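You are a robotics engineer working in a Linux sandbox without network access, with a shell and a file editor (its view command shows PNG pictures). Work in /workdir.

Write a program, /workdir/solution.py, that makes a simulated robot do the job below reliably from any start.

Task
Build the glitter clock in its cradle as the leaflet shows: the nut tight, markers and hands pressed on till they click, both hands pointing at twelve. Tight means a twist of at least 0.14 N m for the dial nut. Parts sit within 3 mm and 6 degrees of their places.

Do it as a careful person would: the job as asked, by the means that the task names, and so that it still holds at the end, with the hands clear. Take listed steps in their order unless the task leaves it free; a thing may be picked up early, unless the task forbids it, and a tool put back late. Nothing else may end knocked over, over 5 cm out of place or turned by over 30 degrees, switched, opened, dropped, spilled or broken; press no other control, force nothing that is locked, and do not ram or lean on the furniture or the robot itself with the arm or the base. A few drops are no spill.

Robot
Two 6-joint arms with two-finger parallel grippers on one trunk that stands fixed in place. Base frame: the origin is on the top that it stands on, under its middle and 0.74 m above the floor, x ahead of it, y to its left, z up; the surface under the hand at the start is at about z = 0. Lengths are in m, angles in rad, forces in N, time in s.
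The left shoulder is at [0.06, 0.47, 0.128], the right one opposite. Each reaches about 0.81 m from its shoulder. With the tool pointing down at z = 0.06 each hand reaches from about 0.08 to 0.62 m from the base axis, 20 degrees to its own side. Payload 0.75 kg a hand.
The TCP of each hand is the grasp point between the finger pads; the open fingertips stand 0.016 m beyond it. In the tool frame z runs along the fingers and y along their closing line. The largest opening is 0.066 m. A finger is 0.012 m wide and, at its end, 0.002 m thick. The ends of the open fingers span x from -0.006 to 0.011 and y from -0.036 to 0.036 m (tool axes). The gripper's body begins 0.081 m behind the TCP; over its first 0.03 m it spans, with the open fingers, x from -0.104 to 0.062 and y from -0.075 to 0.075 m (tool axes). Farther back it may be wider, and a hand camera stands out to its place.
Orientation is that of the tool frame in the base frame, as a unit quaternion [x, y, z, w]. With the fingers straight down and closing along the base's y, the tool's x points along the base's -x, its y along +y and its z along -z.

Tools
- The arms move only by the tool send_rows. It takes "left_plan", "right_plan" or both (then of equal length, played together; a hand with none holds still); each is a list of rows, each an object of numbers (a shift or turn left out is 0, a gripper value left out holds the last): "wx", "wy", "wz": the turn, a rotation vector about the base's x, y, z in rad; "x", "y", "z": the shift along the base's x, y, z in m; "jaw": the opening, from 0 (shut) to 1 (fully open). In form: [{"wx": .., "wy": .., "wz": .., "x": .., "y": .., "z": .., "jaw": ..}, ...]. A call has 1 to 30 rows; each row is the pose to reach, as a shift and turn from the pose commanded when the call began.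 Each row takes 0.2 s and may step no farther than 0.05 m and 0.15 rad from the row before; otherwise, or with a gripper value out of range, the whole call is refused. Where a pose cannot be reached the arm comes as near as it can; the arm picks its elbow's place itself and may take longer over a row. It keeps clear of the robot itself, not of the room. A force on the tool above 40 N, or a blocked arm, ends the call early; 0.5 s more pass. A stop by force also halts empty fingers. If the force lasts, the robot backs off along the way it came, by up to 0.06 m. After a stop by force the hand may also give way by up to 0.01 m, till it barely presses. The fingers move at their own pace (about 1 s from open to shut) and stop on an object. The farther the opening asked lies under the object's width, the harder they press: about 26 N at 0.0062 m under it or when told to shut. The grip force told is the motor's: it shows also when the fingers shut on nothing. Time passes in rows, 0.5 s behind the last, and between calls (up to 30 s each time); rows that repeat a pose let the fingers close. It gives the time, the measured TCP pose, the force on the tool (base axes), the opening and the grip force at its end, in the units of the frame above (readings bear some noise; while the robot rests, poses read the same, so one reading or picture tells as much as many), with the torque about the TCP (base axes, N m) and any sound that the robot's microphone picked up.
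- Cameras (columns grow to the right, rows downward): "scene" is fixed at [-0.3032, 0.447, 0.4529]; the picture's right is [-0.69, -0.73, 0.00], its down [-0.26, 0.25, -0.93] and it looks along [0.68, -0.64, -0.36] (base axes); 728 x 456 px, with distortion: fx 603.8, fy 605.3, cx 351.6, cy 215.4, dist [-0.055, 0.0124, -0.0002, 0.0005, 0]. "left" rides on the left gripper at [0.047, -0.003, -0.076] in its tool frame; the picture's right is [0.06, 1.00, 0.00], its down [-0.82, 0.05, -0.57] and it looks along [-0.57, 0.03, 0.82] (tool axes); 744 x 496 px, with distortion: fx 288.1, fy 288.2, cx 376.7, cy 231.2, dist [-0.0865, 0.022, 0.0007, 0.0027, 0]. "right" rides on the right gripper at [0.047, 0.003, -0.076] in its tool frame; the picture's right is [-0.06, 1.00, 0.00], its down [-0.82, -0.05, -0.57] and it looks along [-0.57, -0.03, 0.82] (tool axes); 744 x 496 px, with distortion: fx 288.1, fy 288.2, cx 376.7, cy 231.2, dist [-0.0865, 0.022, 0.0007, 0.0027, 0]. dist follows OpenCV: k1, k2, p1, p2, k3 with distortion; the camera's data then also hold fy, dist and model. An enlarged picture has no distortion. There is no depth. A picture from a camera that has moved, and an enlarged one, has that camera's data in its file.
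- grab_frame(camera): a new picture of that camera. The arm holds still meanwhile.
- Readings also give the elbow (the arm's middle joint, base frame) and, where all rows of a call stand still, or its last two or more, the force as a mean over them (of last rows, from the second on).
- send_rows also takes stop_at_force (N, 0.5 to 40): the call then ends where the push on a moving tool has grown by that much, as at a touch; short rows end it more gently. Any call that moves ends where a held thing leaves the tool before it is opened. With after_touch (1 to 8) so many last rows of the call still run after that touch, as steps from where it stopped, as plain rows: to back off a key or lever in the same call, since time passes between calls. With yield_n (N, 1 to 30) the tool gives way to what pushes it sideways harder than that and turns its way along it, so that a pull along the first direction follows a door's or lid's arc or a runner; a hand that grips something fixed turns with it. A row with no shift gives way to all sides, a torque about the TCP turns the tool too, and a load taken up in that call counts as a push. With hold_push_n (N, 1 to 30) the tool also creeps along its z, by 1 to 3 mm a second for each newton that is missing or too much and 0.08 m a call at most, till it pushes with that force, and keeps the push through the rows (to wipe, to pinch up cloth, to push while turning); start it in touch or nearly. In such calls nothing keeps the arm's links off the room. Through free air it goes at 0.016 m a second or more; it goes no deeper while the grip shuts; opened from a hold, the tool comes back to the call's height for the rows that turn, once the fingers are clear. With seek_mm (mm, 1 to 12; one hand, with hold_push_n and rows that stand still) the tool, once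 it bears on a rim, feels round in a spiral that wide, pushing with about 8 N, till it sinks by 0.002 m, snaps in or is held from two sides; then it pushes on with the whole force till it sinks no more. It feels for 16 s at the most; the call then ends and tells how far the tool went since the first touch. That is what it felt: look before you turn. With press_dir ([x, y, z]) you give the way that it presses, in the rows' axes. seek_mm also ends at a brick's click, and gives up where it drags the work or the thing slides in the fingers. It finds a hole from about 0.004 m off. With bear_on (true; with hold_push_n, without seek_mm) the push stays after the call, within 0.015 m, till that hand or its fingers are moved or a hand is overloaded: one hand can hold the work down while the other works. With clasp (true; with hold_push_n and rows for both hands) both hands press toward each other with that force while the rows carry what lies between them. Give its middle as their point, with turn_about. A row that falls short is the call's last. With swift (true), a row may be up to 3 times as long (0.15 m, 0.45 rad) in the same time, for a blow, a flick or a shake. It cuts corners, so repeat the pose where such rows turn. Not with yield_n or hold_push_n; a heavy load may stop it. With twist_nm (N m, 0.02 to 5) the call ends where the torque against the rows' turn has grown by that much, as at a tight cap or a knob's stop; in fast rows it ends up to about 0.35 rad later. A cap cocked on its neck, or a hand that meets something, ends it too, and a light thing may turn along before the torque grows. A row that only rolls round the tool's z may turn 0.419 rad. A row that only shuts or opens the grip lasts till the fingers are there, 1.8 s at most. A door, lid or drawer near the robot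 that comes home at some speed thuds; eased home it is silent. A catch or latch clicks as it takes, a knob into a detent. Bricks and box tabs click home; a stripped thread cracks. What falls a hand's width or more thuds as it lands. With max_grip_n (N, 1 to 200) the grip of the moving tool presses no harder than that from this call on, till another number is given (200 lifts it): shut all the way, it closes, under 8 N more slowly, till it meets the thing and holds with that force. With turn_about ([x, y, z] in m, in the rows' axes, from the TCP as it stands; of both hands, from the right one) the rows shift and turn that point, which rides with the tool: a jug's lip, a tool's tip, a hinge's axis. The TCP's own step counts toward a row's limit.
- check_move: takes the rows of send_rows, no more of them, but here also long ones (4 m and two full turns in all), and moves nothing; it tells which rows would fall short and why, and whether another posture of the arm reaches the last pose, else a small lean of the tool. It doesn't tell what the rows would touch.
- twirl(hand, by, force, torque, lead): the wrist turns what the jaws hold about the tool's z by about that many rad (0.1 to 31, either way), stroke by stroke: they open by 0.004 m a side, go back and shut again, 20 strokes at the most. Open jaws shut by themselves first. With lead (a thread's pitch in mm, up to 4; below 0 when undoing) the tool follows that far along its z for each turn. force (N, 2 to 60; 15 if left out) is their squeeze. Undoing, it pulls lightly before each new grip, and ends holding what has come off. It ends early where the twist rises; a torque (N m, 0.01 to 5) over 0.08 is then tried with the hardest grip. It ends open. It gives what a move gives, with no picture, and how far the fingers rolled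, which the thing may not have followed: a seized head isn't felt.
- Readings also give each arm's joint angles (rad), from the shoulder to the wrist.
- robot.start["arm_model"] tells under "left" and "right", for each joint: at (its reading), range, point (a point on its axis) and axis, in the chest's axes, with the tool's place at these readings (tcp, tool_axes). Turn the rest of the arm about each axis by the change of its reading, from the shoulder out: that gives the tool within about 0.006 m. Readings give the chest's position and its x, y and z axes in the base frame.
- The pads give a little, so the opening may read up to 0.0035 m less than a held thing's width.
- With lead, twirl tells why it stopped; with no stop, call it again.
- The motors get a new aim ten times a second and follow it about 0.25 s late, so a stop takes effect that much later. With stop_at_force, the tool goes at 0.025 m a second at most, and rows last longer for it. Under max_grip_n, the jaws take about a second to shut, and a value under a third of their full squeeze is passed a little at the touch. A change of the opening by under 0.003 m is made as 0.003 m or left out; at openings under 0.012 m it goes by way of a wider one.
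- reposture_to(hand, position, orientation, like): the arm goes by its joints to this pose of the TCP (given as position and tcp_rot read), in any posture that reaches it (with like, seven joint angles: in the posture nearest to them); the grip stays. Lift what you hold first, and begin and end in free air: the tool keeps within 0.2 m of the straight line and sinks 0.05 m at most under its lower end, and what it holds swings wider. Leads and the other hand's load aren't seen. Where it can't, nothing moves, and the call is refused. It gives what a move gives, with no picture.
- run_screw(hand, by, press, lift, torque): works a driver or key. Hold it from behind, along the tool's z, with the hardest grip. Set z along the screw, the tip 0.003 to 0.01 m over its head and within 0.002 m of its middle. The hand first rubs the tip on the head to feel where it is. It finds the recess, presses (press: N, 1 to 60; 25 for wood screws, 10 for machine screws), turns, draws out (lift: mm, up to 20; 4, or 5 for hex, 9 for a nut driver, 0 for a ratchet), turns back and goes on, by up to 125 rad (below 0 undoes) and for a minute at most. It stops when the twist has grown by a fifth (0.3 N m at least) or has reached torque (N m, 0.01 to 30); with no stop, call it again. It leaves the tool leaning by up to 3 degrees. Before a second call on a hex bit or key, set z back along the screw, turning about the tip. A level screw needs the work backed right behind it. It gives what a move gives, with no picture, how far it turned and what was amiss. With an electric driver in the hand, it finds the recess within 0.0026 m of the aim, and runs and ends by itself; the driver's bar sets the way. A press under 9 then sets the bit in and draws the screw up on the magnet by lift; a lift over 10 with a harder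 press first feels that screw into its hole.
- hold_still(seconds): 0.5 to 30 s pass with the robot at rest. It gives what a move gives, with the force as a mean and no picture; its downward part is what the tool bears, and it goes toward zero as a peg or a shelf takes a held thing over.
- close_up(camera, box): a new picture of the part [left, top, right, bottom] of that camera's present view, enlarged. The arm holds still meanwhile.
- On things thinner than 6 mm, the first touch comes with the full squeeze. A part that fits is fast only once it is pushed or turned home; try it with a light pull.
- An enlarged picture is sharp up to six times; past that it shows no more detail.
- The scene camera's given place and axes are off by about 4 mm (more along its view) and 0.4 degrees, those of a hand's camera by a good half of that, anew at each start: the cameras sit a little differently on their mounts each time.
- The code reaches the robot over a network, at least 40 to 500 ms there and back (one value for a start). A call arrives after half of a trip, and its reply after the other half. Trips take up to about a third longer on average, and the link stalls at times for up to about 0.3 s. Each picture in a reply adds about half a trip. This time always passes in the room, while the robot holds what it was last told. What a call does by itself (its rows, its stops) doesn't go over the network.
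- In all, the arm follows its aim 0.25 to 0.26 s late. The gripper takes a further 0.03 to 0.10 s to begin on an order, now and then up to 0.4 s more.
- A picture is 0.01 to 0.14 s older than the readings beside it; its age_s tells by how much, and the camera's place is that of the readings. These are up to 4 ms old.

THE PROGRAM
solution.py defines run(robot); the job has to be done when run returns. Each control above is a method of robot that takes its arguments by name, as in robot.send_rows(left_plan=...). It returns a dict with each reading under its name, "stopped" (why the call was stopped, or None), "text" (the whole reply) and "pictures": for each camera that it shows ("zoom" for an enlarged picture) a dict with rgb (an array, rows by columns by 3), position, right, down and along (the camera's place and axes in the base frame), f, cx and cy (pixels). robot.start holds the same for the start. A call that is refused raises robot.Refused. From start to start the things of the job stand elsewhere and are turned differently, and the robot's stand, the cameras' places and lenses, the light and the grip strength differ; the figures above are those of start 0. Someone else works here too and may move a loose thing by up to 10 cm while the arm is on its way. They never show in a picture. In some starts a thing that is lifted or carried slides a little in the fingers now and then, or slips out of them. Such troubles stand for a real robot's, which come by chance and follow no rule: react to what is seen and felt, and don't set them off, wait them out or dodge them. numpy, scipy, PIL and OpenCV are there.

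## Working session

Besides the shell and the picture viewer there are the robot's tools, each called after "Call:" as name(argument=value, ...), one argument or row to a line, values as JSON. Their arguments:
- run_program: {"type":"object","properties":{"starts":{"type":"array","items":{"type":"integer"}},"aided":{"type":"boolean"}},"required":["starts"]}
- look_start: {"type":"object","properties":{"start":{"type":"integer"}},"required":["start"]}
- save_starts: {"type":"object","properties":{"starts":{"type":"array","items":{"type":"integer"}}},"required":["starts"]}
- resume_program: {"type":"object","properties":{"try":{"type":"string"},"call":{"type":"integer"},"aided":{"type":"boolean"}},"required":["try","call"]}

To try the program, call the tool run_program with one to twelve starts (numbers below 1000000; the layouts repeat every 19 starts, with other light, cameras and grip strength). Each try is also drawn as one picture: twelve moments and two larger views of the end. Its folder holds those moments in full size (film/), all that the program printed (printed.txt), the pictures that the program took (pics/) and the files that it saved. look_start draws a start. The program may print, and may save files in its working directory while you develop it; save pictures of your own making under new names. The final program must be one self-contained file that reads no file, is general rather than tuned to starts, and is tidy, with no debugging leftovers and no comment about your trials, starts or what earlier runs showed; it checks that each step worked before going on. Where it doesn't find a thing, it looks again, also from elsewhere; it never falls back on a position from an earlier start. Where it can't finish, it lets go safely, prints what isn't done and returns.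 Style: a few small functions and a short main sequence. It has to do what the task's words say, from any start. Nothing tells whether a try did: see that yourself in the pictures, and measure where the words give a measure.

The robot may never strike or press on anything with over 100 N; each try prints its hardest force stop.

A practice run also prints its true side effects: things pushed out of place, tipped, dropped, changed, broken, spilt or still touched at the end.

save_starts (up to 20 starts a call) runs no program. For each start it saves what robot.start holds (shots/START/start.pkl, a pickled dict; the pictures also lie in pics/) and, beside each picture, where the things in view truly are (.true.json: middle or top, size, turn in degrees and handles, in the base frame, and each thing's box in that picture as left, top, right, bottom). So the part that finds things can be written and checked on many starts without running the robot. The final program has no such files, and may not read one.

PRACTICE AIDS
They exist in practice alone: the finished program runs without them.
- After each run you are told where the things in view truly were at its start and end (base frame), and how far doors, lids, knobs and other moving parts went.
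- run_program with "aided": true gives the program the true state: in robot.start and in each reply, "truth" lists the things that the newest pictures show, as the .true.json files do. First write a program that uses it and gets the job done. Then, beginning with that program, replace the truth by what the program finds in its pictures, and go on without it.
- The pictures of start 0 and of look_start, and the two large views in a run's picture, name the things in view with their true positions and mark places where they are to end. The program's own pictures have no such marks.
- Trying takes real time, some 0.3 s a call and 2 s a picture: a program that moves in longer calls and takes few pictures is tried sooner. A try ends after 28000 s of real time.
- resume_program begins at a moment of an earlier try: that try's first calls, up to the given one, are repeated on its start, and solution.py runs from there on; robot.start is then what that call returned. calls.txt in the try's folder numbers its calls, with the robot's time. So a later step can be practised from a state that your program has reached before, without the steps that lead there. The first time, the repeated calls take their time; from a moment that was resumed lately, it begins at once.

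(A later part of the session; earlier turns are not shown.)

```bash
cd /workdir; ls; ls dev dev/src runs; wc -l dev/src/*.py; cat dev/src/a_geom.py
```

```text
dev
pics
runs
shots
solution.py
start0
dev:
__pycache__
ba_dial.py
d1.py
dl.py
mont.py
reg.py
src
t1.py
t10.py
t11.py
t2.py
t3.py
t4.py
t5.py
t6.py
t7.py
t8.py
t9.py
tpl.npy
vw.py

dev/src:
__pycache__
a_geom.py
b_vision.py
c_arm.py
d_scene.py

runs:
002_start1
003_start0
004_start0
005_start0
006_start0
007_start0
007_start1
007_start11
007_start2
007_start8
008_start0
009_start1
010_start1
011_start0
011_start13
011_start16
011_start3
011_start5
011_start9
   99 dev/src/a_geom.py
  331 dev/src/b_vision.py
  184 dev/src/c_arm.py
  107 dev/src/d_scene.py
  721 total
import itertools

import cv2
import numpy as np
from scipy.optimize import least_squares
from scipy.spatial.transform import Rotation

MM = 0.001
DEG = np.pi / 180
inv = np.linalg.inv
norm = np.linalg.norm


# ---------------------------------------------------------------- poses (4 x 4, also stacked)

def pose(position=(0, 0, 0), axes=np.eye(3)):
    position, axes = np.asarray(position, float), np.asarray(axes, float)
    result = np.zeros(np.broadcast_shapes(position.shape[:-1], axes.shape[:-2]) + (4, 4))
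    result[..., :3, :3], result[..., :3, 3], result[..., 3, 3] = axes, position, 1
    return result


def spin(axis, angle):
    """The turn about coordinate axis 0, 1 or 2."""
    result = pose(np.zeros(np.shape(angle) + (3,)))
    i, j = (axis + 1) % 3, (axis + 2) % 3
    result[..., i, i] = result[..., j, j] = np.cos(angle)
    result[..., j, i], result[..., i, j] = np.sin(angle), -np.sin(angle)
    return result


def from_vector(vector):
    """The pose for a shift followed by a rotation vector."""
    vector = np.array(vector, float)
    return pose(vector[..., :3], Rotation.from_rotvec(vector[..., 3:]).as_matrix())


def to_vector(frame):
    return np.concatenate([frame[..., :3, 3], Rotation.from_matrix(frame[..., :3, :3]).as_rotvec()], -1)


def moved(frame, points):
    return points @ np.swapaxes(frame[..., :3, :3], -1, -2) + frame[..., None, :3, 3]


def difference(goal, start):
    """Shift and turn from one pose to another, in the base's axes."""
    turn = goal[..., :3, :3] @ np.swapaxes(start[..., :3, :3], -1, -2)
    return to_vector(pose(goal[..., :3, 3] - start[..., :3, 3], turn))


def raised(frame, height):
    return pose((0, 0, height)) @ frame


def heading(frame):
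    return np.arctan2(frame[1, 0], frame[0, 0])


def wrapped(angle):
    return (angle + np.pi) % (2 * np.pi) - np.pi


def downward(yaw, pitch=0.0):
    """The tool pointing down with its camera behind it, seen along yaw; pitch swings the fingers ahead."""
    return spin(2, yaw) @ spin(1, np.pi - np.asarray(pitch))


# ---------------------------------------------------------------- kinematics

UPPER_ARM, FOREARM, HAND = np.array([0.05955, 0, 0.3]), 0.3, 0.1997
LINKS = [(2, pose()), (1, pose(UPPER_ARM)), (1, pose((FOREARM, 0, 0))), (0, pose()), (1, pose()),
         (0, pose((HAND, 0, 0)) @ spin(1, np.pi / 2))]
JOINT_LOW = np.array([-2.0, -1.2, -1.25, -1.9, 0.2, -2.9])
JOINT_HIGH = np.array([2.0, 1.17, 1.45, 1.9, 2.1, 2.9])


def link_frames(joints, shoulder):
    """The frame at the end of each link; the last one is the tool's."""
    frames = [pose(shoulder)]
    for index, (axis, link) in enumerate(LINKS):
        frames.append(frames[-1] @ spin(axis, joints[..., index]) @ link)
    return frames[1:]


def solve_joints(tool, shoulder):
    """Elbow-up joint angles for a tool pose; NaN where it is out of reach."""
    wrist = tool[..., :3, 3] - HAND * tool[..., :3, 2] - shoulder
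    upper, bend, span = norm(UPPER_ARM), np.arctan2(UPPER_ARM[0], UPPER_ARM[2]), norm(wrist, axis=-1)
    with np.errstate(invalid="ignore"):
        at_shoulder = np.arccos((upper ** 2 + span ** 2 - FOREARM ** 2) / (2 * upper * span))
        at_elbow = np.arccos((upper ** 2 + FOREARM ** 2 - span ** 2) / (2 * upper * FOREARM))
    waist = np.arctan2(wrist[..., 1], wrist[..., 0])
    lean = np.arccos(wrist[..., 2] / span) - at_shoulder - bend
    elbow = np.pi / 2 - at_elbow + bend
    rest = spin(1, -lean - elbow) @ spin(2, -waist) @ tool @ spin(1, -np.pi / 2)
    return np.stack([waist, lean, elbow, np.arctan2(rest[..., 1, 0], -rest[..., 2, 0]),
                     np.arccos(np.clip(rest[..., 0, 0], -1, 1)),
                     np.arctan2(rest[..., 0, 1], rest[..., 0, 2])], -1)
```

```bash
cd /workdir; cat dev/src/b_vision.py
```

```text
from a_geom import *  # DEV


# ---------------------------------------------------------------- pictures and colours

def camera_pose(data):
    axes = np.array([data["right"], data["down"], data["along"]]).T
    return pose(data["position"], Rotation.from_matrix(axes).as_matrix())


def ramp(value, low, high):
    return np.clip((value - low) / (high - low), 0, 1)


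# How much a colour looks like a material. Its arguments are logarithms, all zero for the bare table.
def green(red, blue, light):
    return ramp(-red, 0.12, 0.28) * ramp(blue, 0.5, 0.3) * ramp(light, -1.5, -1.1)


def brown(red, blue, light):
    return ramp(red, 0.1, 0.24) * ramp(red + 0.3 * blue, 0.0, 0.1) * ramp(blue, 0.1, -0.05)


def gold(red, blue, light):
    return ramp(blue, -0.2, -0.5) * ramp(red + 0.3 * blue, 0.1, 0.0)


def black(red, blue, light):
    return ramp(light - 2.5 * np.clip(blue, 0, 0.2), -0.65, -1.15) * ramp(blue, -0.5, -0.25)


def pale(red, blue, light):
    return ramp(blue + 0.4 * red, 0.04, 0.12) * ramp(blue, 0.9, 0.7) * ramp(light, -1.5, -1.1)


def navy(red, blue, light):
    return ramp(blue, 0.6, 0.8)


def table(red, blue, light):
    return ramp(np.hypot(red, blue), 0.14, 0.08) * ramp(light, -1.3, -0.9)


class Picture:
    """A picture with its camera's true pose and the colour that the table has in that camera."""

    def __init__(self, data, camera, tint=(1, 1, 1), fingers=()):
        self.rgb = cv2.GaussianBlur(data["rgb"].astype(np.float32), (0, 0), 0.8)
        self.size = np.array(self.rgb.shape[1::-1])
        self.focal = np.array([data["f"], data.get("fy", data["f"])])
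        self.centre = np.array([data["cx"], data["cy"]])
        self.lens = np.array(data.get("dist", np.zeros(5)), float)
        self.camera = camera
        self.white = np.array(tint) * np.percentile(self.rgb[::8, ::8, 1], 80)
        self.clear = np.ones(self.rgb.shape[:2], np.uint8)
        for finger in fingers:
            cv2.fillConvexPoly(self.clear, cv2.convexHull(self.project(finger).astype(np.int32)), 0)

    def project(self, points):
        local = (points - self.camera[:3, 3]) @ self.camera[:3, :3]
        flat = local[..., :2] / np.maximum(local[..., 2:], 0.005)
        square = np.minimum((flat ** 2).sum(-1, keepdims=True), 4)
        k1, k2, p1, p2 = self.lens[:4]
        skew = np.array([p2, p1])
        bent = flat * (1 + square * (k1 + square * k2) + 2 * (flat @ skew)[..., None]) + square * skew
        return bent * self.focal + self.centre

    def on_level(self, pixels, height):
        """Where the rays of these pixels meet a level plane."""
        matrix = np.array([[self.focal[0], 0, self.centre[0]], [0, self.focal[1], self.centre[1]], [0, 0, 1]])
        flat = cv2.undistortPoints(np.array(pixels, float).reshape(-1, 1, 2), matrix, self.lens)[:, 0]
        rays = np.c_[flat, np.ones(len(flat))] @ self.camera[:3, :3].T
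        return self.camera[:3, 3] + rays * (height - self.camera[2, 3]) / np.minimum(rays[:, 2:], -0.01)

    def sample(self, pixels):
        return cv2.remap(self.rgb, pixels.astype(np.float32), None, cv2.INTER_LINEAR)

    def shows(self, pixels):
        """Which pixels lie in the picture, clear of the fingers."""
        spots = np.clip(pixels, 0, self.size - 1)
        return (spots == pixels).all(-1) & (self.clear[spots[..., 1].astype(int), spots[..., 0].astype(int)] > 0)

    def likeness(self, material, rgb=None):
        logs = np.log(((self.rgb if rgb is None else rgb) + 3) / (self.white + 3).astype(np.float32))
        return material(logs[..., 0] - logs[..., 1], logs[..., 2] - logs[..., 1], logs[..., 1])

    def pixels_per_metre(self, point):
        return self.focal[0] / max((point - self.camera[:3, 3]) @ self.camera[:3, 2], 0.01)


# ---------------------------------------------------------------- shapes of the parts (sizes in mm)

def lathe(*profile, at=(0, 0), sides=32):
    """Points of a round solid from (radius, height) pairs."""
    angles = np.arange(sides) * 2 * np.pi / sides
    return MM * np.array([(at[0] + radius * np.cos(a), at[1] + radius * np.sin(a), z)
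                          for radius, z in profile for a in angles])


def slab(width, length, corner, heights, at=(0, 0)):
    """Points of a plate with round corners."""
    points = lathe(*[(corner, z) for z in heights])
    outward = np.sign(np.round(points[:, :2], 9) + 1e-12 * points[:, 1::-1])
    points[:, :2] += MM * (outward * (width / 2 - corner, length / 2 - corner) + at)
    return points


class Shape:
    """A part: convex solids that make its outline, and closed lines marked on its top."""

    def __init__(self, name, material, solids, marks=()):
        self.name, self.material, self.solids, self.marks = name, material, solids, marks
        self.pattern = None
        points = np.vstack(solids)
        self.radius, self.height = norm(points[:, :2], axis=1).max(), points[:, 2].max()
        self.blocks = []
        for solid in solids:
            middle, half = (solid.max(0) + solid.min(0))[:2] / 2, np.ptp(solid, axis=0)[:2] / 2
            corner = min((half.sum() - np.abs(solid[:, :2] - middle).sum(1).max()) / (2 - 2 ** 0.5), *half)
            self.blocks.append((middle, half - corner, corner, solid[:, 2].max()))

    def distance(self, points):
        """How far points in the shape's own frame are from it and from all that lies under it."""
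        gaps = []
        for middle, core, corner, top in self.blocks:
            beside = norm(np.maximum(np.abs(points[..., :2] - middle) - core, 0), axis=-1) - corner
            gaps.append(outside(beside, points[..., 2] - top))
        return np.min(gaps, 0)


def outside(beside, above):
    return np.where((beside > 0) & (above > 0), np.hypot(beside, above), np.maximum(beside, above))


def marker(radius, fillet):
    top = [(radius - fillet * (1 - np.cos(a)), 16 - fillet * (1 - np.sin(a))) for a in np.linspace(0, np.pi / 2, 5)]
    return lathe((radius - 1, 0), (radius, 1), *top)


def clock_hand(hub, length, shoulder, width):
    blade = [(side * x, y, z) for x, y in ((3.5, 5), (width, shoulder), (0.7, length))
             for side in (-1, 1) for z in (0, 3)]
    return [lathe((8, 0), (8, hub)), MM * np.array(blade)]


def socket_place(hour):
    return 66 * np.array([np.sin(hour * np.pi / 6), np.cos(hour * np.pi / 6)])


TRAY = Shape("tray", green, [slab(130, 175, 7, (6.9, 7))])
CRADLE = Shape("cradle", brown, [slab(140, 140, 9, (0, 13.7)), slab(73, 83, 3, (13, 35), at=(0, 5))]
               + [lathe((6.8, 13), (6.8, 42), at=at) for at in itertools.product((-50, 50), repeat=2)])
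MOVEMENT = Shape("movement", black, [slab(56, 56, 3, (0, 16)), slab(18, 20, 3, (0, 16), at=(0, 28))])
DIAL = Shape("dial", pale, [lathe((80, 1.5), (79.8, 9.6), sides=120)],
             [lathe((7.13 if hour % 3 else 8.7, 10), at=socket_place(hour)) for hour in range(12)])
NUT = Shape("nut", gold, [lathe((10.9, 0), (10.9, 9))])
LARGE = Shape("large marker", gold, [marker(8, 4)])
SMALL = Shape("small marker", black, [marker(6.5, 4)])
HOUR_HAND = Shape("hour hand", black, clock_hand(8, 36, 26, 4.5))
MINUTE_HAND = Shape("minute hand", gold, clock_hand(8, 54, 40, 4.5))


# ---------------------------------------------------------------- fitting a shape to its edges

def contour(picture, shape, frame, count):
    """Points on the shape's outline and marks, their outward normals in the picture, and which are marks."""
    pieces = list(shape.solids) + list(shape.marks)
    hulls = []
    for piece in pieces:
        pixels = picture.project(moved(frame, piece))
        order = cv2.convexHull(pixels.astype(np.float32), returnPoints=False)[:, 0]
        steps = np.roll(pixels[order], -1, 0) - pixels[order]
        lengths = norm(steps, axis=1) + 1e-9
        hulls.append((piece[order], pixels[order], steps[:, ::-1] * (1, -1) / lengths[:, None], lengths))
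    spacing = sum(hull[3].sum() for hull in hulls) / count
    found = []
    for index, (corners, _, normals, lengths) in enumerate(hulls):
        ends = np.r_[0, np.cumsum(lengths)]
        along = np.interp(np.arange(spacing / 2, ends[-1], spacing), ends, np.arange(len(ends)))
        edge = along.astype(int)
        points = corners[edge] + (np.roll(corners, -1, 0) - corners)[edge] * (along - edge)[:, None]
        keep, is_mark = np.ones(len(points), bool), index >= len(shape.solids)
        pixels = picture.project(moved(frame, points))
        for other, (_, outer, sides, _) in enumerate(hulls[:len(shape.solids)]):
            if other != index and not is_mark:
                keep &= (pixels @ sides.T - (outer * sides).sum(1)).max(1) > 1.5
        found.append(np.c_[points, normals[edge], np.full(len(points), is_mark)][keep])
    found = np.vstack(found)
    return found[:, :3], found[:, 3:5], found[:, 5] > 0


def find_edges(picture, material, pixels, normals, is_mark, reach):
    """How far along each normal the material ends, how clearly, and whether that spot is in view."""
    stride = max(1.0, reach / 14)
    offsets = np.arange(-17, 18) * stride
    line = pixels[:, None] + offsets[:, None] * normals[:, None]
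    across = stride * normals[:, None, ::-1] * (1, -1)
    colours = np.mean([picture.sample(line + side * across) for side in (-1.5, 0, 1.5)], 0)
    like, shown = picture.likeness(material, colours), picture.shows(line)
    step = norm(colours[:, 4:-2] - colours[:, 2:-4], axis=2) / picture.white[1]
    lit = ramp(colours[:, 6:, 1] / picture.white[1], 0.15, 0.3)
    ending = np.where(is_mark[:, None], 0.5, np.clip(like[:, :-6] - like[:, 6:], 0, 1)) * lit
    score = step * ending * shown[:, 6:] * shown[:, :-6] * ramp(np.abs(offsets[3:-3]), 1.5 * reach + 1, reach / 3)
    best = score.argmax(1)[:, None]
    near = np.clip(best + np.arange(-2, 3), 0, score.shape[1] - 1)
    peak = np.take_along_axis(step, near, 1)
    peak = np.maximum(peak - peak.max(1, keepdims=True) / 2, 0) + 1e-9
    shift = (offsets[3:-3][near] * peak).sum(1) / peak.sum(1)
    return shift, ramp(score.max(1), 0.01, 0.08), shown[:, 14] & shown[:, 20]


FACE = 10 * MM
PATTERN_STEP, PATCH = 0.3 * MM, 14


def pattern_in(picture, frame, margin=0):
    """The fine glitter pattern on the dial's face as this picture shows it; NaN where it is hidden."""
    axis = np.arange(-270 - margin, 271 + margin) * PATTERN_STEP
    face = np.stack([*np.meshgrid(axis[::10], axis[::10]), np.full((len(axis[::10]),) * 2, FACE)], -1)
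    index = np.stack(np.meshgrid(*[np.arange(len(axis), dtype=np.float32) / 10] * 2), -1)
    pixels = cv2.remap(picture.project(moved(frame, face)).astype(np.float32), index, None, cv2.INTER_LINEAR)
    grey = np.log(picture.sample(pixels).mean(2) + 10)
    detail = np.clip(cv2.GaussianBlur(grey, (0, 0), 0.8) - cv2.GaussianBlur(grey, (0, 0), 5), -0.15, 0.15)
    return np.where(picture.shows(pixels), detail, np.nan)


def find_patches(picture, pattern, frame, reach):
    """Points of the dial's face, the points where their patches of pattern seem to be, and how sure that is."""
    span = int(reach / PATTERN_STEP) + 2
    margin = 10 * (span // 10 + 1)
    seen, found = pattern_in(picture, frame, margin), []
    for row, column in itertools.product(range(PATCH + 14, 520, 22), repeat=2):
        point = (np.array([column, row]) - 270) * PATTERN_STEP
        patch = pattern[row - PATCH:row + PATCH + 1, column - PATCH:column + PATCH + 1]
        if np.isnan(patch).any() or np.isnan(seen[row + margin, column + margin]):
            continue
        window = seen[row + margin - PATCH - span:row + margin + PATCH + span + 1,
                      column + margin - PATCH - span:column + margin + PATCH + span + 1]
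        score = cv2.matchTemplate(np.nan_to_num(window), patch, cv2.TM_CCOEFF_NORMED)
        i, j = np.add(np.unravel_index(score[1:-1, 1:-1].argmax(), (2 * span - 1,) * 2), 1)
        sides = np.array([[score[i, j - 1], score[i - 1, j]], [score[i, j + 1], score[i + 1, j]]])
        fraction = np.clip((sides[1] - sides[0]) / np.maximum(4 * score[i, j] - 2 * sides.sum(0), 1e-6), -1, 1)
        shifted = point + (np.array([j, i]) - span + fraction) * PATTERN_STEP
        found.append([*point, FACE, *shifted, FACE, ramp(score[i, j], 0.4, 0.65)])
    found = np.reshape(found, (-1, 7))
    return found[:, :3], found[:, 3:6], found[:, 6]


class Fit:
    """A shape's pose fitted to pictures, searching ever less far (`reaches`, mm) round its edges or pattern.

    `slack` tells how far (mm, degrees) the shape may plausibly be from the guess, along its own axes.
    """

    def __init__(self, pictures, shape, guess, slack, reaches, count=160):
        self.shape, self.pose = shape, guess
        spread = np.array(slack) * np.repeat([MM, DEG], 3)
        trust = 4 if shape.pattern is None else 1
        for reach in np.array(reaches) * MM:
            rows = np.vstack([self.equations(picture, reach, count) for picture in pictures])
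            slopes, gaps, clarity, shown = rows[:, :6], rows[:, 6], rows[:, 7], rows[:, 8]
            drift, change = to_vector(inv(guess) @ self.pose), np.zeros(6)
            for tolerance in np.maximum(reach / np.array([1, 2, 3, 4, 6]), 0.12 * MM):
                weights = clarity / (1 + ((gaps - slopes @ change) / tolerance) ** 2) ** 2 / (trust * tolerance) ** 2
                self.information = slopes.T * weights @ slopes
                change = np.linalg.solve(self.information + np.diag(spread ** -2.0),
                                         slopes.T * weights @ gaps - drift / spread ** 2)
            self.pose = self.pose @ from_vector(change)
        self.support = (clarity / (1 + ((gaps - slopes @ change) / (reach / 3)) ** 4)).sum()
        self.match = self.support / max(shown.sum(), count / 5)

    def equations(self, picture, reach, count):
        scale = picture.pixels_per_metre(self.pose[:3, 3])
        if self.shape.pattern is None:
            points, normals, is_mark = contour(picture, self.shape, self.pose, count)
            pixels = picture.project(moved(self.pose, points))
            shift, clarity, shown = find_edges(picture, self.shape.material, pixels, normals, is_mark, reach * scale)
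        else:
            points, found, clarity = find_patches(picture, self.shape.pattern, self.pose, reach)
            shift = (picture.project(moved(self.pose, found)) - picture.project(moved(self.pose, points))).ravel()
            normals = np.tile(np.eye(2), (len(points), 1))
            points, clarity, shown = np.repeat(points, 2, 0), np.repeat(clarity, 2), np.ones(len(shift))
        nudged = picture.project(moved(self.pose @ from_vector(np.eye(7, 6) * 1e-6), points))
        slopes = ((nudged[:6] - nudged[6]) * normals).sum(2).T / 1e-6
        return np.c_[slopes / scale, shift / scale, clarity, shown]


def learn_pattern(pictures, frames):
    """The dial's pattern between its sockets, pooled from pictures and the dial's pose in each."""
    views = np.ma.masked_invalid([pattern_in(picture, frame) for picture, frame in zip(pictures, frames)])
    pattern = np.ma.median(views, 0).filled(np.nan).astype(np.float32)
    x, y = np.meshgrid(*[np.arange(-270, 271) * PATTERN_STEP / MM] * 2)
    for middle, radius in [((0, 0), 5)] + [(socket_place(hour), 7) for hour in range(12)]:
        pattern[np.hypot(x - middle[0], y - middle[1]) < radius] = np.nan
    pattern[np.hypot(x, y) > 79] = np.nan
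    return pattern


# ---------------------------------------------------------------- finding things in a wide picture

class Blob:
    """A patch of one material, measured on a level plane."""

    def __init__(self, picture, outline, height):
        self.edge = picture.on_level(outline, height)[:, :2].astype(np.float32)
        middle, sides, angle = cv2.minAreaRect(self.edge)
        self.middle, self.width, self.length = np.array(middle), min(sides), max(sides)
        self.direction = (angle + 90 * (sides[1] > sides[0])) * DEG
        self.area = cv2.contourArea(self.edge)
        self.slant = np.arctan2(norm(self.middle - picture.camera[:2, 3]), picture.camera[2, 3] - height)
        self.whole = picture.shows(outline[:, None] + np.array([(3, 0), (-3, 0), (0, 3), (0, -3)])).all()


def blobs(picture, material, height, smallest):
    """Patches of a material that are at least `smallest` thick."""
    mask = ((picture.likeness(material) > 0.5) & (picture.clear > 0)).astype(np.uint8)
    outlines = cv2.findContours(mask, cv2.RETR_EXTERNAL, cv2.CHAIN_APPROX_NONE)[0]
    found = [Blob(picture, outline[:, 0], height) for outline in outlines if len(outline) > 16]
    return [blob for blob in found if blob.area > smallest ** 2 and blob.slant < 62 * DEG]


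def table_tint(pictures):
    """The commonest colour in the upper part of these raw pictures, with green as 1."""
    rgb = np.vstack([cv2.blur(data["rgb"].astype(np.float32), (3, 3))[:170:4, ::4].reshape(-1, 3)
                     for data in pictures]) + 3
    rgb = rgb[rgb[:, 1] > np.percentile(rgb[:, 1], 30)]
    chroma = np.log(rgb[:, ::2] / rgb[:, 1:2])
    counts, reds, blues = np.histogram2d(*chroma.T, bins=[np.arange(-0.3, 0.5, 0.02), np.arange(-0.7, 0.2, 0.02)])
    i, j = np.unravel_index(cv2.GaussianBlur(counts, (0, 0), 1).argmax(), counts.shape)
    red, blue = np.median(chroma[norm(chroma - (reds[i] + 0.01, blues[j] + 0.01), axis=1) < 0.06], 0)
    return np.exp([red, 0, blue])
```

```bash
cd /workdir; cat dev/src/c_arm.py dev/src/d_scene.py
```

```text
from b_vision import *  # DEV


# ---------------------------------------------------------------- the arm

class Trouble(Exception):
    """A step did not work out as it should."""


FULL_OPENING, FINGERTIP = 0.066, 0.016
ROW_KEYS = ("x", "y", "z", "wx", "wy", "wz")
HOME = np.array([0, 0.05, -0.1, 0, 1.62, 0])
# What the readings miss: the shoulder's place and lean, joint zeros, sag under gravity, the camera's mount.
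ERROR_SPREAD = np.repeat([0.008, 0.005, 0.04, 0.015, 0.004, 0.005], [3, 2, 6, 4, 3, 3])
# Cuts through a finger, in mm: z, least and greatest x, its inner and outer side beyond half the opening.
FINGER = [(16, -6, 6, 0, 2.5), (8, -7, 8, 0, 4.5), (0, -8, 10, 0, 7), (-10, -9, 12, 0, 10), (-22, -10, 14, 0, 14),
          (-36, -12, 16, 0, 20), (-52, -14, 18, 0, 28), (-68, -16, 20, 0, 36)]
BODY = MM * np.array([(x, y, -81) for x in (-20, 20) for y in range(-75, 76, 25)]
                     + [(x, y, -100) for x in (-104, -80, -55) for y in (-25, 0, 25)]
                     + [(x, y, -61) for x in (32, 62) for y in (-18, 18)]
                     + [(x, y, z) for x in (-45, 45) for y in (-45, 45) for z in (-130, -200)])


def finger_points(opening, side, margin=0.0):
    return np.array([(x * MM + np.sign(x) * margin, side * (opening / 2 + y * MM + (margin if y else -margin)),
                      z * MM + margin)
                     for z, low, high, inner, outer in FINGER for x in (low, 0, high) for y in (inner, outer)])


class Arm:
    """One arm. Poses given to it and by it are true ones; it turns them into readings with its error model."""

    def __init__(self, robot, side, scene):
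        self.robot, self.side, self.scene = robot, side, scene
        self.shoulder = np.array([0.06, 0.47 if side == "left" else -0.47, 0.128])
        self.errors, self.tint, self.load, self.sounds = np.zeros(21), np.ones(3), np.zeros((0, 3)), ""
        self.note(robot.start)
        self.mount = inv(self.reading) @ camera_pose(robot.start["pictures"][side])

    def note(self, reply):
        """Take over the readings of a reply; tells why the call was stopped, if it was."""
        side = self.side
        self.reading = pose(reply[side + "_position"], Rotation.from_quat(reply[side + "_tcp_rot"]).as_matrix())
        self.joints, self.width = solve_joints(self.reading, self.shoulder), reply[side + "_width"]
        self.force, self.reply = np.array(reply[side + "_ft_force"]), reply
        return reply.get("stopped")

    def true_tool(self, joints, errors=None):
        errors = self.errors if errors is None else errors
        frames, angles = link_frames(joints, self.shoulder), joints + errors[5:11]
        for index in range(1, 5):
            lever = frames[-1][..., :3, 3] - frames[index - 1][..., :3, 3]
            angles[..., index] += errors[10 + index] * np.cross(frames[index][..., :3, LINKS[index][0]], lever)[..., 2]
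        return pose(self.shoulder) @ from_vector([*errors[:5], 0]) @ link_frames(angles, np.zeros(3))[-1]

    def true_camera(self, joints, errors=None):
        errors = self.errors if errors is None else errors
        return self.true_tool(joints, errors) @ self.mount @ from_vector(errors[15:])

    @property
    def tool(self):
        return self.true_tool(self.joints)

    def joints_for(self, tool):
        wanted = solve_joints(tool, self.shoulder)
        joints = wanted - self.errors[5:11]
        for _ in range(3):
            joints = joints + wrapped(wanted - solve_joints(self.true_tool(joints), self.shoulder))
        return joints

    def bearing(self, point):
        return np.arctan2(point[1] - self.shoulder[1], point[0] - self.shoulder[0])

    def gap(self, joints, opening, ignore=()):
        """How clear of everything the gripper, its load and the arm are in these postures."""
        points = np.vstack([finger_points(opening, -1), finger_points(opening, 1), BODY, self.load])
        frames = link_frames(joints, self.shoulder)
        elbow = (frames[1] @ pose((-UPPER_ARM[0], 0, 0)))[..., None, :3, 3]
        return np.minimum(self.scene.gap(moved(self.true_tool(joints), points), ignore),
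                          self.scene.room_gap(elbow) - 0.035)

    def choose(self, tools, opening, costs=0.0, ignore=(), least=0.001, ample=0.02):
        """The index of the best of these tool poses that can be taken, or None."""
        joints = self.joints_for(tools)
        valid = np.flatnonzero(((joints > JOINT_LOW) & (joints < JOINT_HIGH)).all(-1))
        if not len(valid):
            return None
        gaps = self.gap(joints[valid], opening, ignore)
        strain = (np.maximum(np.abs(joints[valid] - HOME) - (9, 0.8, 0.8, 0.6, 0.7, 1.6), 0) ** 2).sum(1)
        total = (costs + np.zeros(len(tools)))[valid] + strain + 4 * ramp(gaps, ample, least) ** 2
        total[gaps < least] = np.inf
        return valid[total.argmin()] if np.isfinite(total.min()) else None

    def play(self, joints, rest, opening=None, **options):
        """Send the arm through these postures, a row each, from where it is."""
        path = link_frames(np.vstack([self.joints, joints] + [joints[-1]] * rest), self.shoulder)[-1]
        for first in range(0, len(path) - 1, 20):
            rows = [dict(zip(ROW_KEYS, step)) for step in difference(path[first + 1:first + 21], path[first]).tolist()]
            if opening is not None:
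                rows[0]["jaw"] = float(np.clip(opening / FULL_OPENING, 0, 1))
            stopped = self.note(self.robot.send_rows(**{self.side + "_plan": rows}, **options))
            if stopped:
                return stopped

    def in_steps(self, start, goal, step):
        for count in itertools.count(1):
            joints = np.linspace(start, goal, count + 1)
            tools = link_frames(joints, self.shoulder)[-1]
            moves = difference(tools[1:], tools[:-1])
            if norm(moves[:, :3], axis=1).max() < step and norm(moves[:, 3:], axis=1).max() < min(0.14, 4 * step):
                return joints[1:]

    def travel(self, tool, opening=None, step=0.04, ignore=(), margin=0.015):
        """Go to a pose through free air, rising toward the home posture on the way if that is needed."""
        goal, wide = self.joints_for(tool), max(self.width, opening or 0)
        ends = np.array([self.joints, goal])
        if not np.isfinite(goal).all():
            raise Trouble("a pose is out of reach")
        end_gaps = self.gap(ends, wide, ignore)
        for blend in (0, 0.1, 0.2, 0.35, 0.6, 1):
            corners = [ends[0], *(ends + blend * (HOME - ends) * (0, 1, 1, 1, 1, 0)), goal]
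            joints = np.vstack([self.in_steps(a, b, step) for a, b in zip(corners, corners[1:]) if norm(a - b) > 0]
                               or [goal])
            probes = np.vstack([np.linspace(a, b, 12) for a, b in zip(corners, corners[1:])])
            away = norm(self.true_tool(probes)[:, None, :3, 3] - self.true_tool(ends)[:, :3, 3], axis=2)
            if (self.gap(probes, wide, ignore) > np.minimum((end_gaps - MM + away / 6).min(1), margin)).all():
                break
        stopped = self.play(joints, 4, opening)
        if stopped:
            raise Trouble(f"the {self.side} arm was stopped on its way: {stopped}")

    def glide(self, tool, step=0.01, rest=4, opening=None, **options):
        """Go straight to a near pose; tells why the arm was stopped, if it was."""
        start = self.tool
        move = to_vector(inv(start) @ tool)
        count = int(max(norm(move[:3]) / step, norm(move[3:]) / min(0.13, 10 * step))) + 1
        joints = self.joints_for(start @ from_vector(np.linspace(0, 1, count + 1)[1:, None] * move))
        if not np.isfinite(joints).all():
            raise Trouble("a pose is out of reach")
        return self.play(joints, rest, opening, **options)

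    def settle(self, tool, tolerance=0.4 * MM, tries=8):
        """Creep up to a pose until the soft joints have really got there."""
        for _ in range(tries):
            miss = difference(tool, self.tool)
            log("   settle", np.round(miss * 1e3, 1))  # DEV
            if norm(miss[:2]) < tolerance and abs(miss[2]) < 3 * tolerance and norm(miss[3:]) < 1.5 * DEG:
                return
            if self.glide(tool, rest=12):
                raise Trouble("the hand met something")

    def grip(self, opening, **options):
        self.play(self.joints[None], 7, opening, **options)

    def develop(self, data):
        """The picture for a camera's data, with the camera where it truly was."""
        joints = solve_joints(camera_pose(data) @ inv(self.mount), self.shoulder)
        fingers = [moved(self.true_tool(joints), finger_points(data["opening"], side, MM)) for side in (-1, 1)]
        picture = Picture(data, self.true_camera(joints), self.tint, fingers)
        picture.data, picture.joints = data, joints
        return picture

    def picture(self, target=None, radius=None):
        """A wide picture, or an enlarged one of what lies within a radius round the target."""
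        if target is None:
            data = self.robot.grab_frame(camera=self.side)["pictures"][self.side]
        else:
            lens = Picture(self.robot.start["pictures"][self.side], self.true_camera(self.joints))
            middle, half = np.clip(lens.project(target), 40, lens.size - 40), radius * lens.pixels_per_metre(target)
            corners = np.clip(middle + np.outer((-1, 1), (1.2, 1)) * max(half, 41), 0, lens.size - 1)
            data = self.robot.close_up(camera=self.side, box=corners.astype(int).ravel().tolist())["pictures"]["zoom"]
        return self.develop({**data, "opening": self.width})

    def view(self, target, distance, yaws, slants, drops, costs=0.0, least=0.02):
        """The best tool pose that shows the target from this distance, or None.

        The line of sight has a yaw and a slant from the vertical; `drop` puts it below the picture's middle.
        """
        yaws, slants, drops, costs = (grid.ravel() for grid in np.broadcast_arrays(yaws, slants, drops, costs))
        sight = 35 * DEG + drops
        behind = np.c_[np.sin(sight), 0 * sight, -np.cos(sight)] * distance - self.mount[:3, 3]
        tools = pose(target) @ downward(self.bearing(target) + yaws, slants - sight) @ pose(behind)
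        best = self.choose(tools, FULL_OPENING, costs, least=least, ample=least + 0.02)
        return None if best is None else tools[best]
from c_arm import *  # DEV


# ---------------------------------------------------------------- what stands on the table

class Thing:
    def __init__(self, shape, frame):
        self.shape, self.pose = shape, frame

    @property
    def place(self):
        return self.pose[:3, 3]


TRUNK = Shape("trunk", black, [lathe((55, 0), (55, 110)), lathe((35, 0), (35, 700))])
ARM_BASE = Shape("arm base", black, [lathe((105, 0), (105, 25)), lathe((70, 0), (70, 150))])
STAND = Shape("stand", brown, [lathe((60, 0), (60, 45))])
MAP_STEP, MAP_CORNER, MAP_SIZE = 0.005, np.array([-0.3, -0.9]), (240, 340)
GROUND = np.stack([*np.meshgrid(*[MAP_CORNER[i] + MAP_STEP * np.arange(MAP_SIZE[i]) for i in (0, 1)], indexing="ij"),
                   np.zeros(MAP_SIZE)], -1)


def distance_map(blocked):
    return cv2.distanceTransform((~blocked).astype(np.uint8), cv2.DIST_L2, 5) * MAP_STEP


def look_up(ground_map, points):
    cells = np.clip(np.round((points[..., :2] - MAP_CORNER) / MAP_STEP), 0, np.array(MAP_SIZE) - 1).astype(int)
    return ground_map[cells[..., 0], cells[..., 1]]


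def without_specks(mask, size):
    return cv2.morphologyEx(mask.astype(np.uint8), cv2.MORPH_OPEN, np.ones((size, size))) > 0


class Scene:
    """The known things, and maps of the distance to the walls and leaflet, to cloth, and to all but bare table."""

    def __init__(self):
        self.fixed = [Thing(TRUNK, pose())] + [Thing(ARM_BASE, pose((0.06, y, 0))) for y in (-0.47, 0.47)]
        self.things = []
        self.room = self.cloth = self.free = np.ones(MAP_SIZE)

    def room_gap(self, points):
        leaning = points - points[..., 2:] * (0.3, 0, 0)
        return look_up(self.room, leaning).min(-1)

    def gap(self, points, ignore=()):
        """The least distance from each set of points to anything."""
        gaps = np.minimum(points[..., 2], outside(look_up(self.cloth, points) - MAP_STEP, points[..., 2] - 0.045))
        gaps = np.minimum(gaps.min(-1), self.room_gap(points) - MAP_STEP)
        low, high = points.reshape(-1, 3).min(0), points.reshape(-1, 3).max(0)
        for thing in self.fixed + self.things:
            extent = (thing.shape.radius + 0.05,) * 2 + (thing.shape.height + 0.05,)
            if thing not in ignore and (thing.place > low - extent).all() and (thing.place < high + extent).all():
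                gaps = np.minimum(gaps, thing.shape.distance(moved(inv(thing.pose), points)).min(-1))
        return gaps

    def chart(self, pictures, dial):
        """Make the maps from wide pictures."""
        bare, tall, cloth = np.zeros((3, *MAP_SIZE), bool)
        for picture in pictures:
            pixels = picture.project(GROUND)
            shown = picture.shows(pixels) & ((GROUND - picture.camera[:3, 3]) @ picture.camera[:3, 2] > 0.1)
            colours = picture.sample(pixels)
            bare |= shown & (picture.likeness(table, colours) > 0.5)
            cloth |= shown & (picture.likeness(navy, colours) > 0.5)
            over_dial = picture.on_level(pixels, dial.place[2] + FACE).reshape(GROUND.shape) - dial.place
            tall |= shown & (picture.likeness(pale, colours) > 0.5) & (norm(over_dial[..., :2], axis=-1) > 0.105)
        beyond = (GROUND[..., 0] > 0.3) & (GROUND[..., 1] < 0.1) | (GROUND[..., 0] > 0.6) | (GROUND[..., 1] < -0.55)
        tall = without_specks(cv2.morphologyEx(np.uint8(tall & ~bare & beyond), cv2.MORPH_CLOSE, np.ones((5, 5))), 15)
        tall |= tall[int((0.25 - MAP_CORNER[0]) / MAP_STEP)]
        self.room = distance_map(tall) - distance_map(~tall)
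        self.cloth = distance_map(without_specks(cloth & ~bare & (GROUND[..., 1] > 0) & (GROUND[..., 0] > 0.1), 5))
        self.free = distance_map(~bare)


# ---------------------------------------------------------------- recognising the large things

def best_fit(pictures, shape, guesses, slack, reaches, count=160):
    return max((Fit(pictures, shape, guess, slack, reaches, count) for guess in guesses), key=lambda fit: fit.match)


def twelve_direction(picture, middle):
    """The dial's yaw from its colours: it is blue at nine and red at three."""
    points = middle + MM * np.array([(x, y, 0) for x in range(-55, 56, 5) for y in range(-55, 56, 5)
                                     if np.hypot(x, y) < 55])
    pixels = picture.project(points)
    redness = picture.likeness(lambda red, blue, light: red - blue / 2, picture.sample(pixels[None]))[0]
    shown = picture.shows(pixels)
    slope = np.linalg.lstsq(np.c_[points[:, :2], np.ones(len(points))][shown], redness[shown], rcond=None)[0]
    return np.arctan2(slope[1], slope[0])


def spot(picture, shape, level, slack):
    """Fits for all that looks like this large thing in a wide picture, standing at this level."""
    sides = np.ptp(np.vstack(shape.solids), axis=0)[:2]
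    top = level + shape.solids[0][:, 2].max()
    for blob in blobs(picture, shape.material, top, 0.6 * sides.min()):
        if blob.width < 0.75 * sides.min() or blob.length > 1.25 * sides.max() + 0.025:
            continue
        if shape is DIAL:
            yaws = [twelve_direction(picture, np.array([*blob.middle, top]))]
        else:
            yaws = blob.direction + np.arange(1, 5, 2 if shape is TRAY else 1) * np.pi / 2
        yield best_fit([picture], shape, [pose((*blob.middle, level)) @ spin(2, yaw) for yaw in yaws], slack,
                       (12, 6, 3), 240)
```

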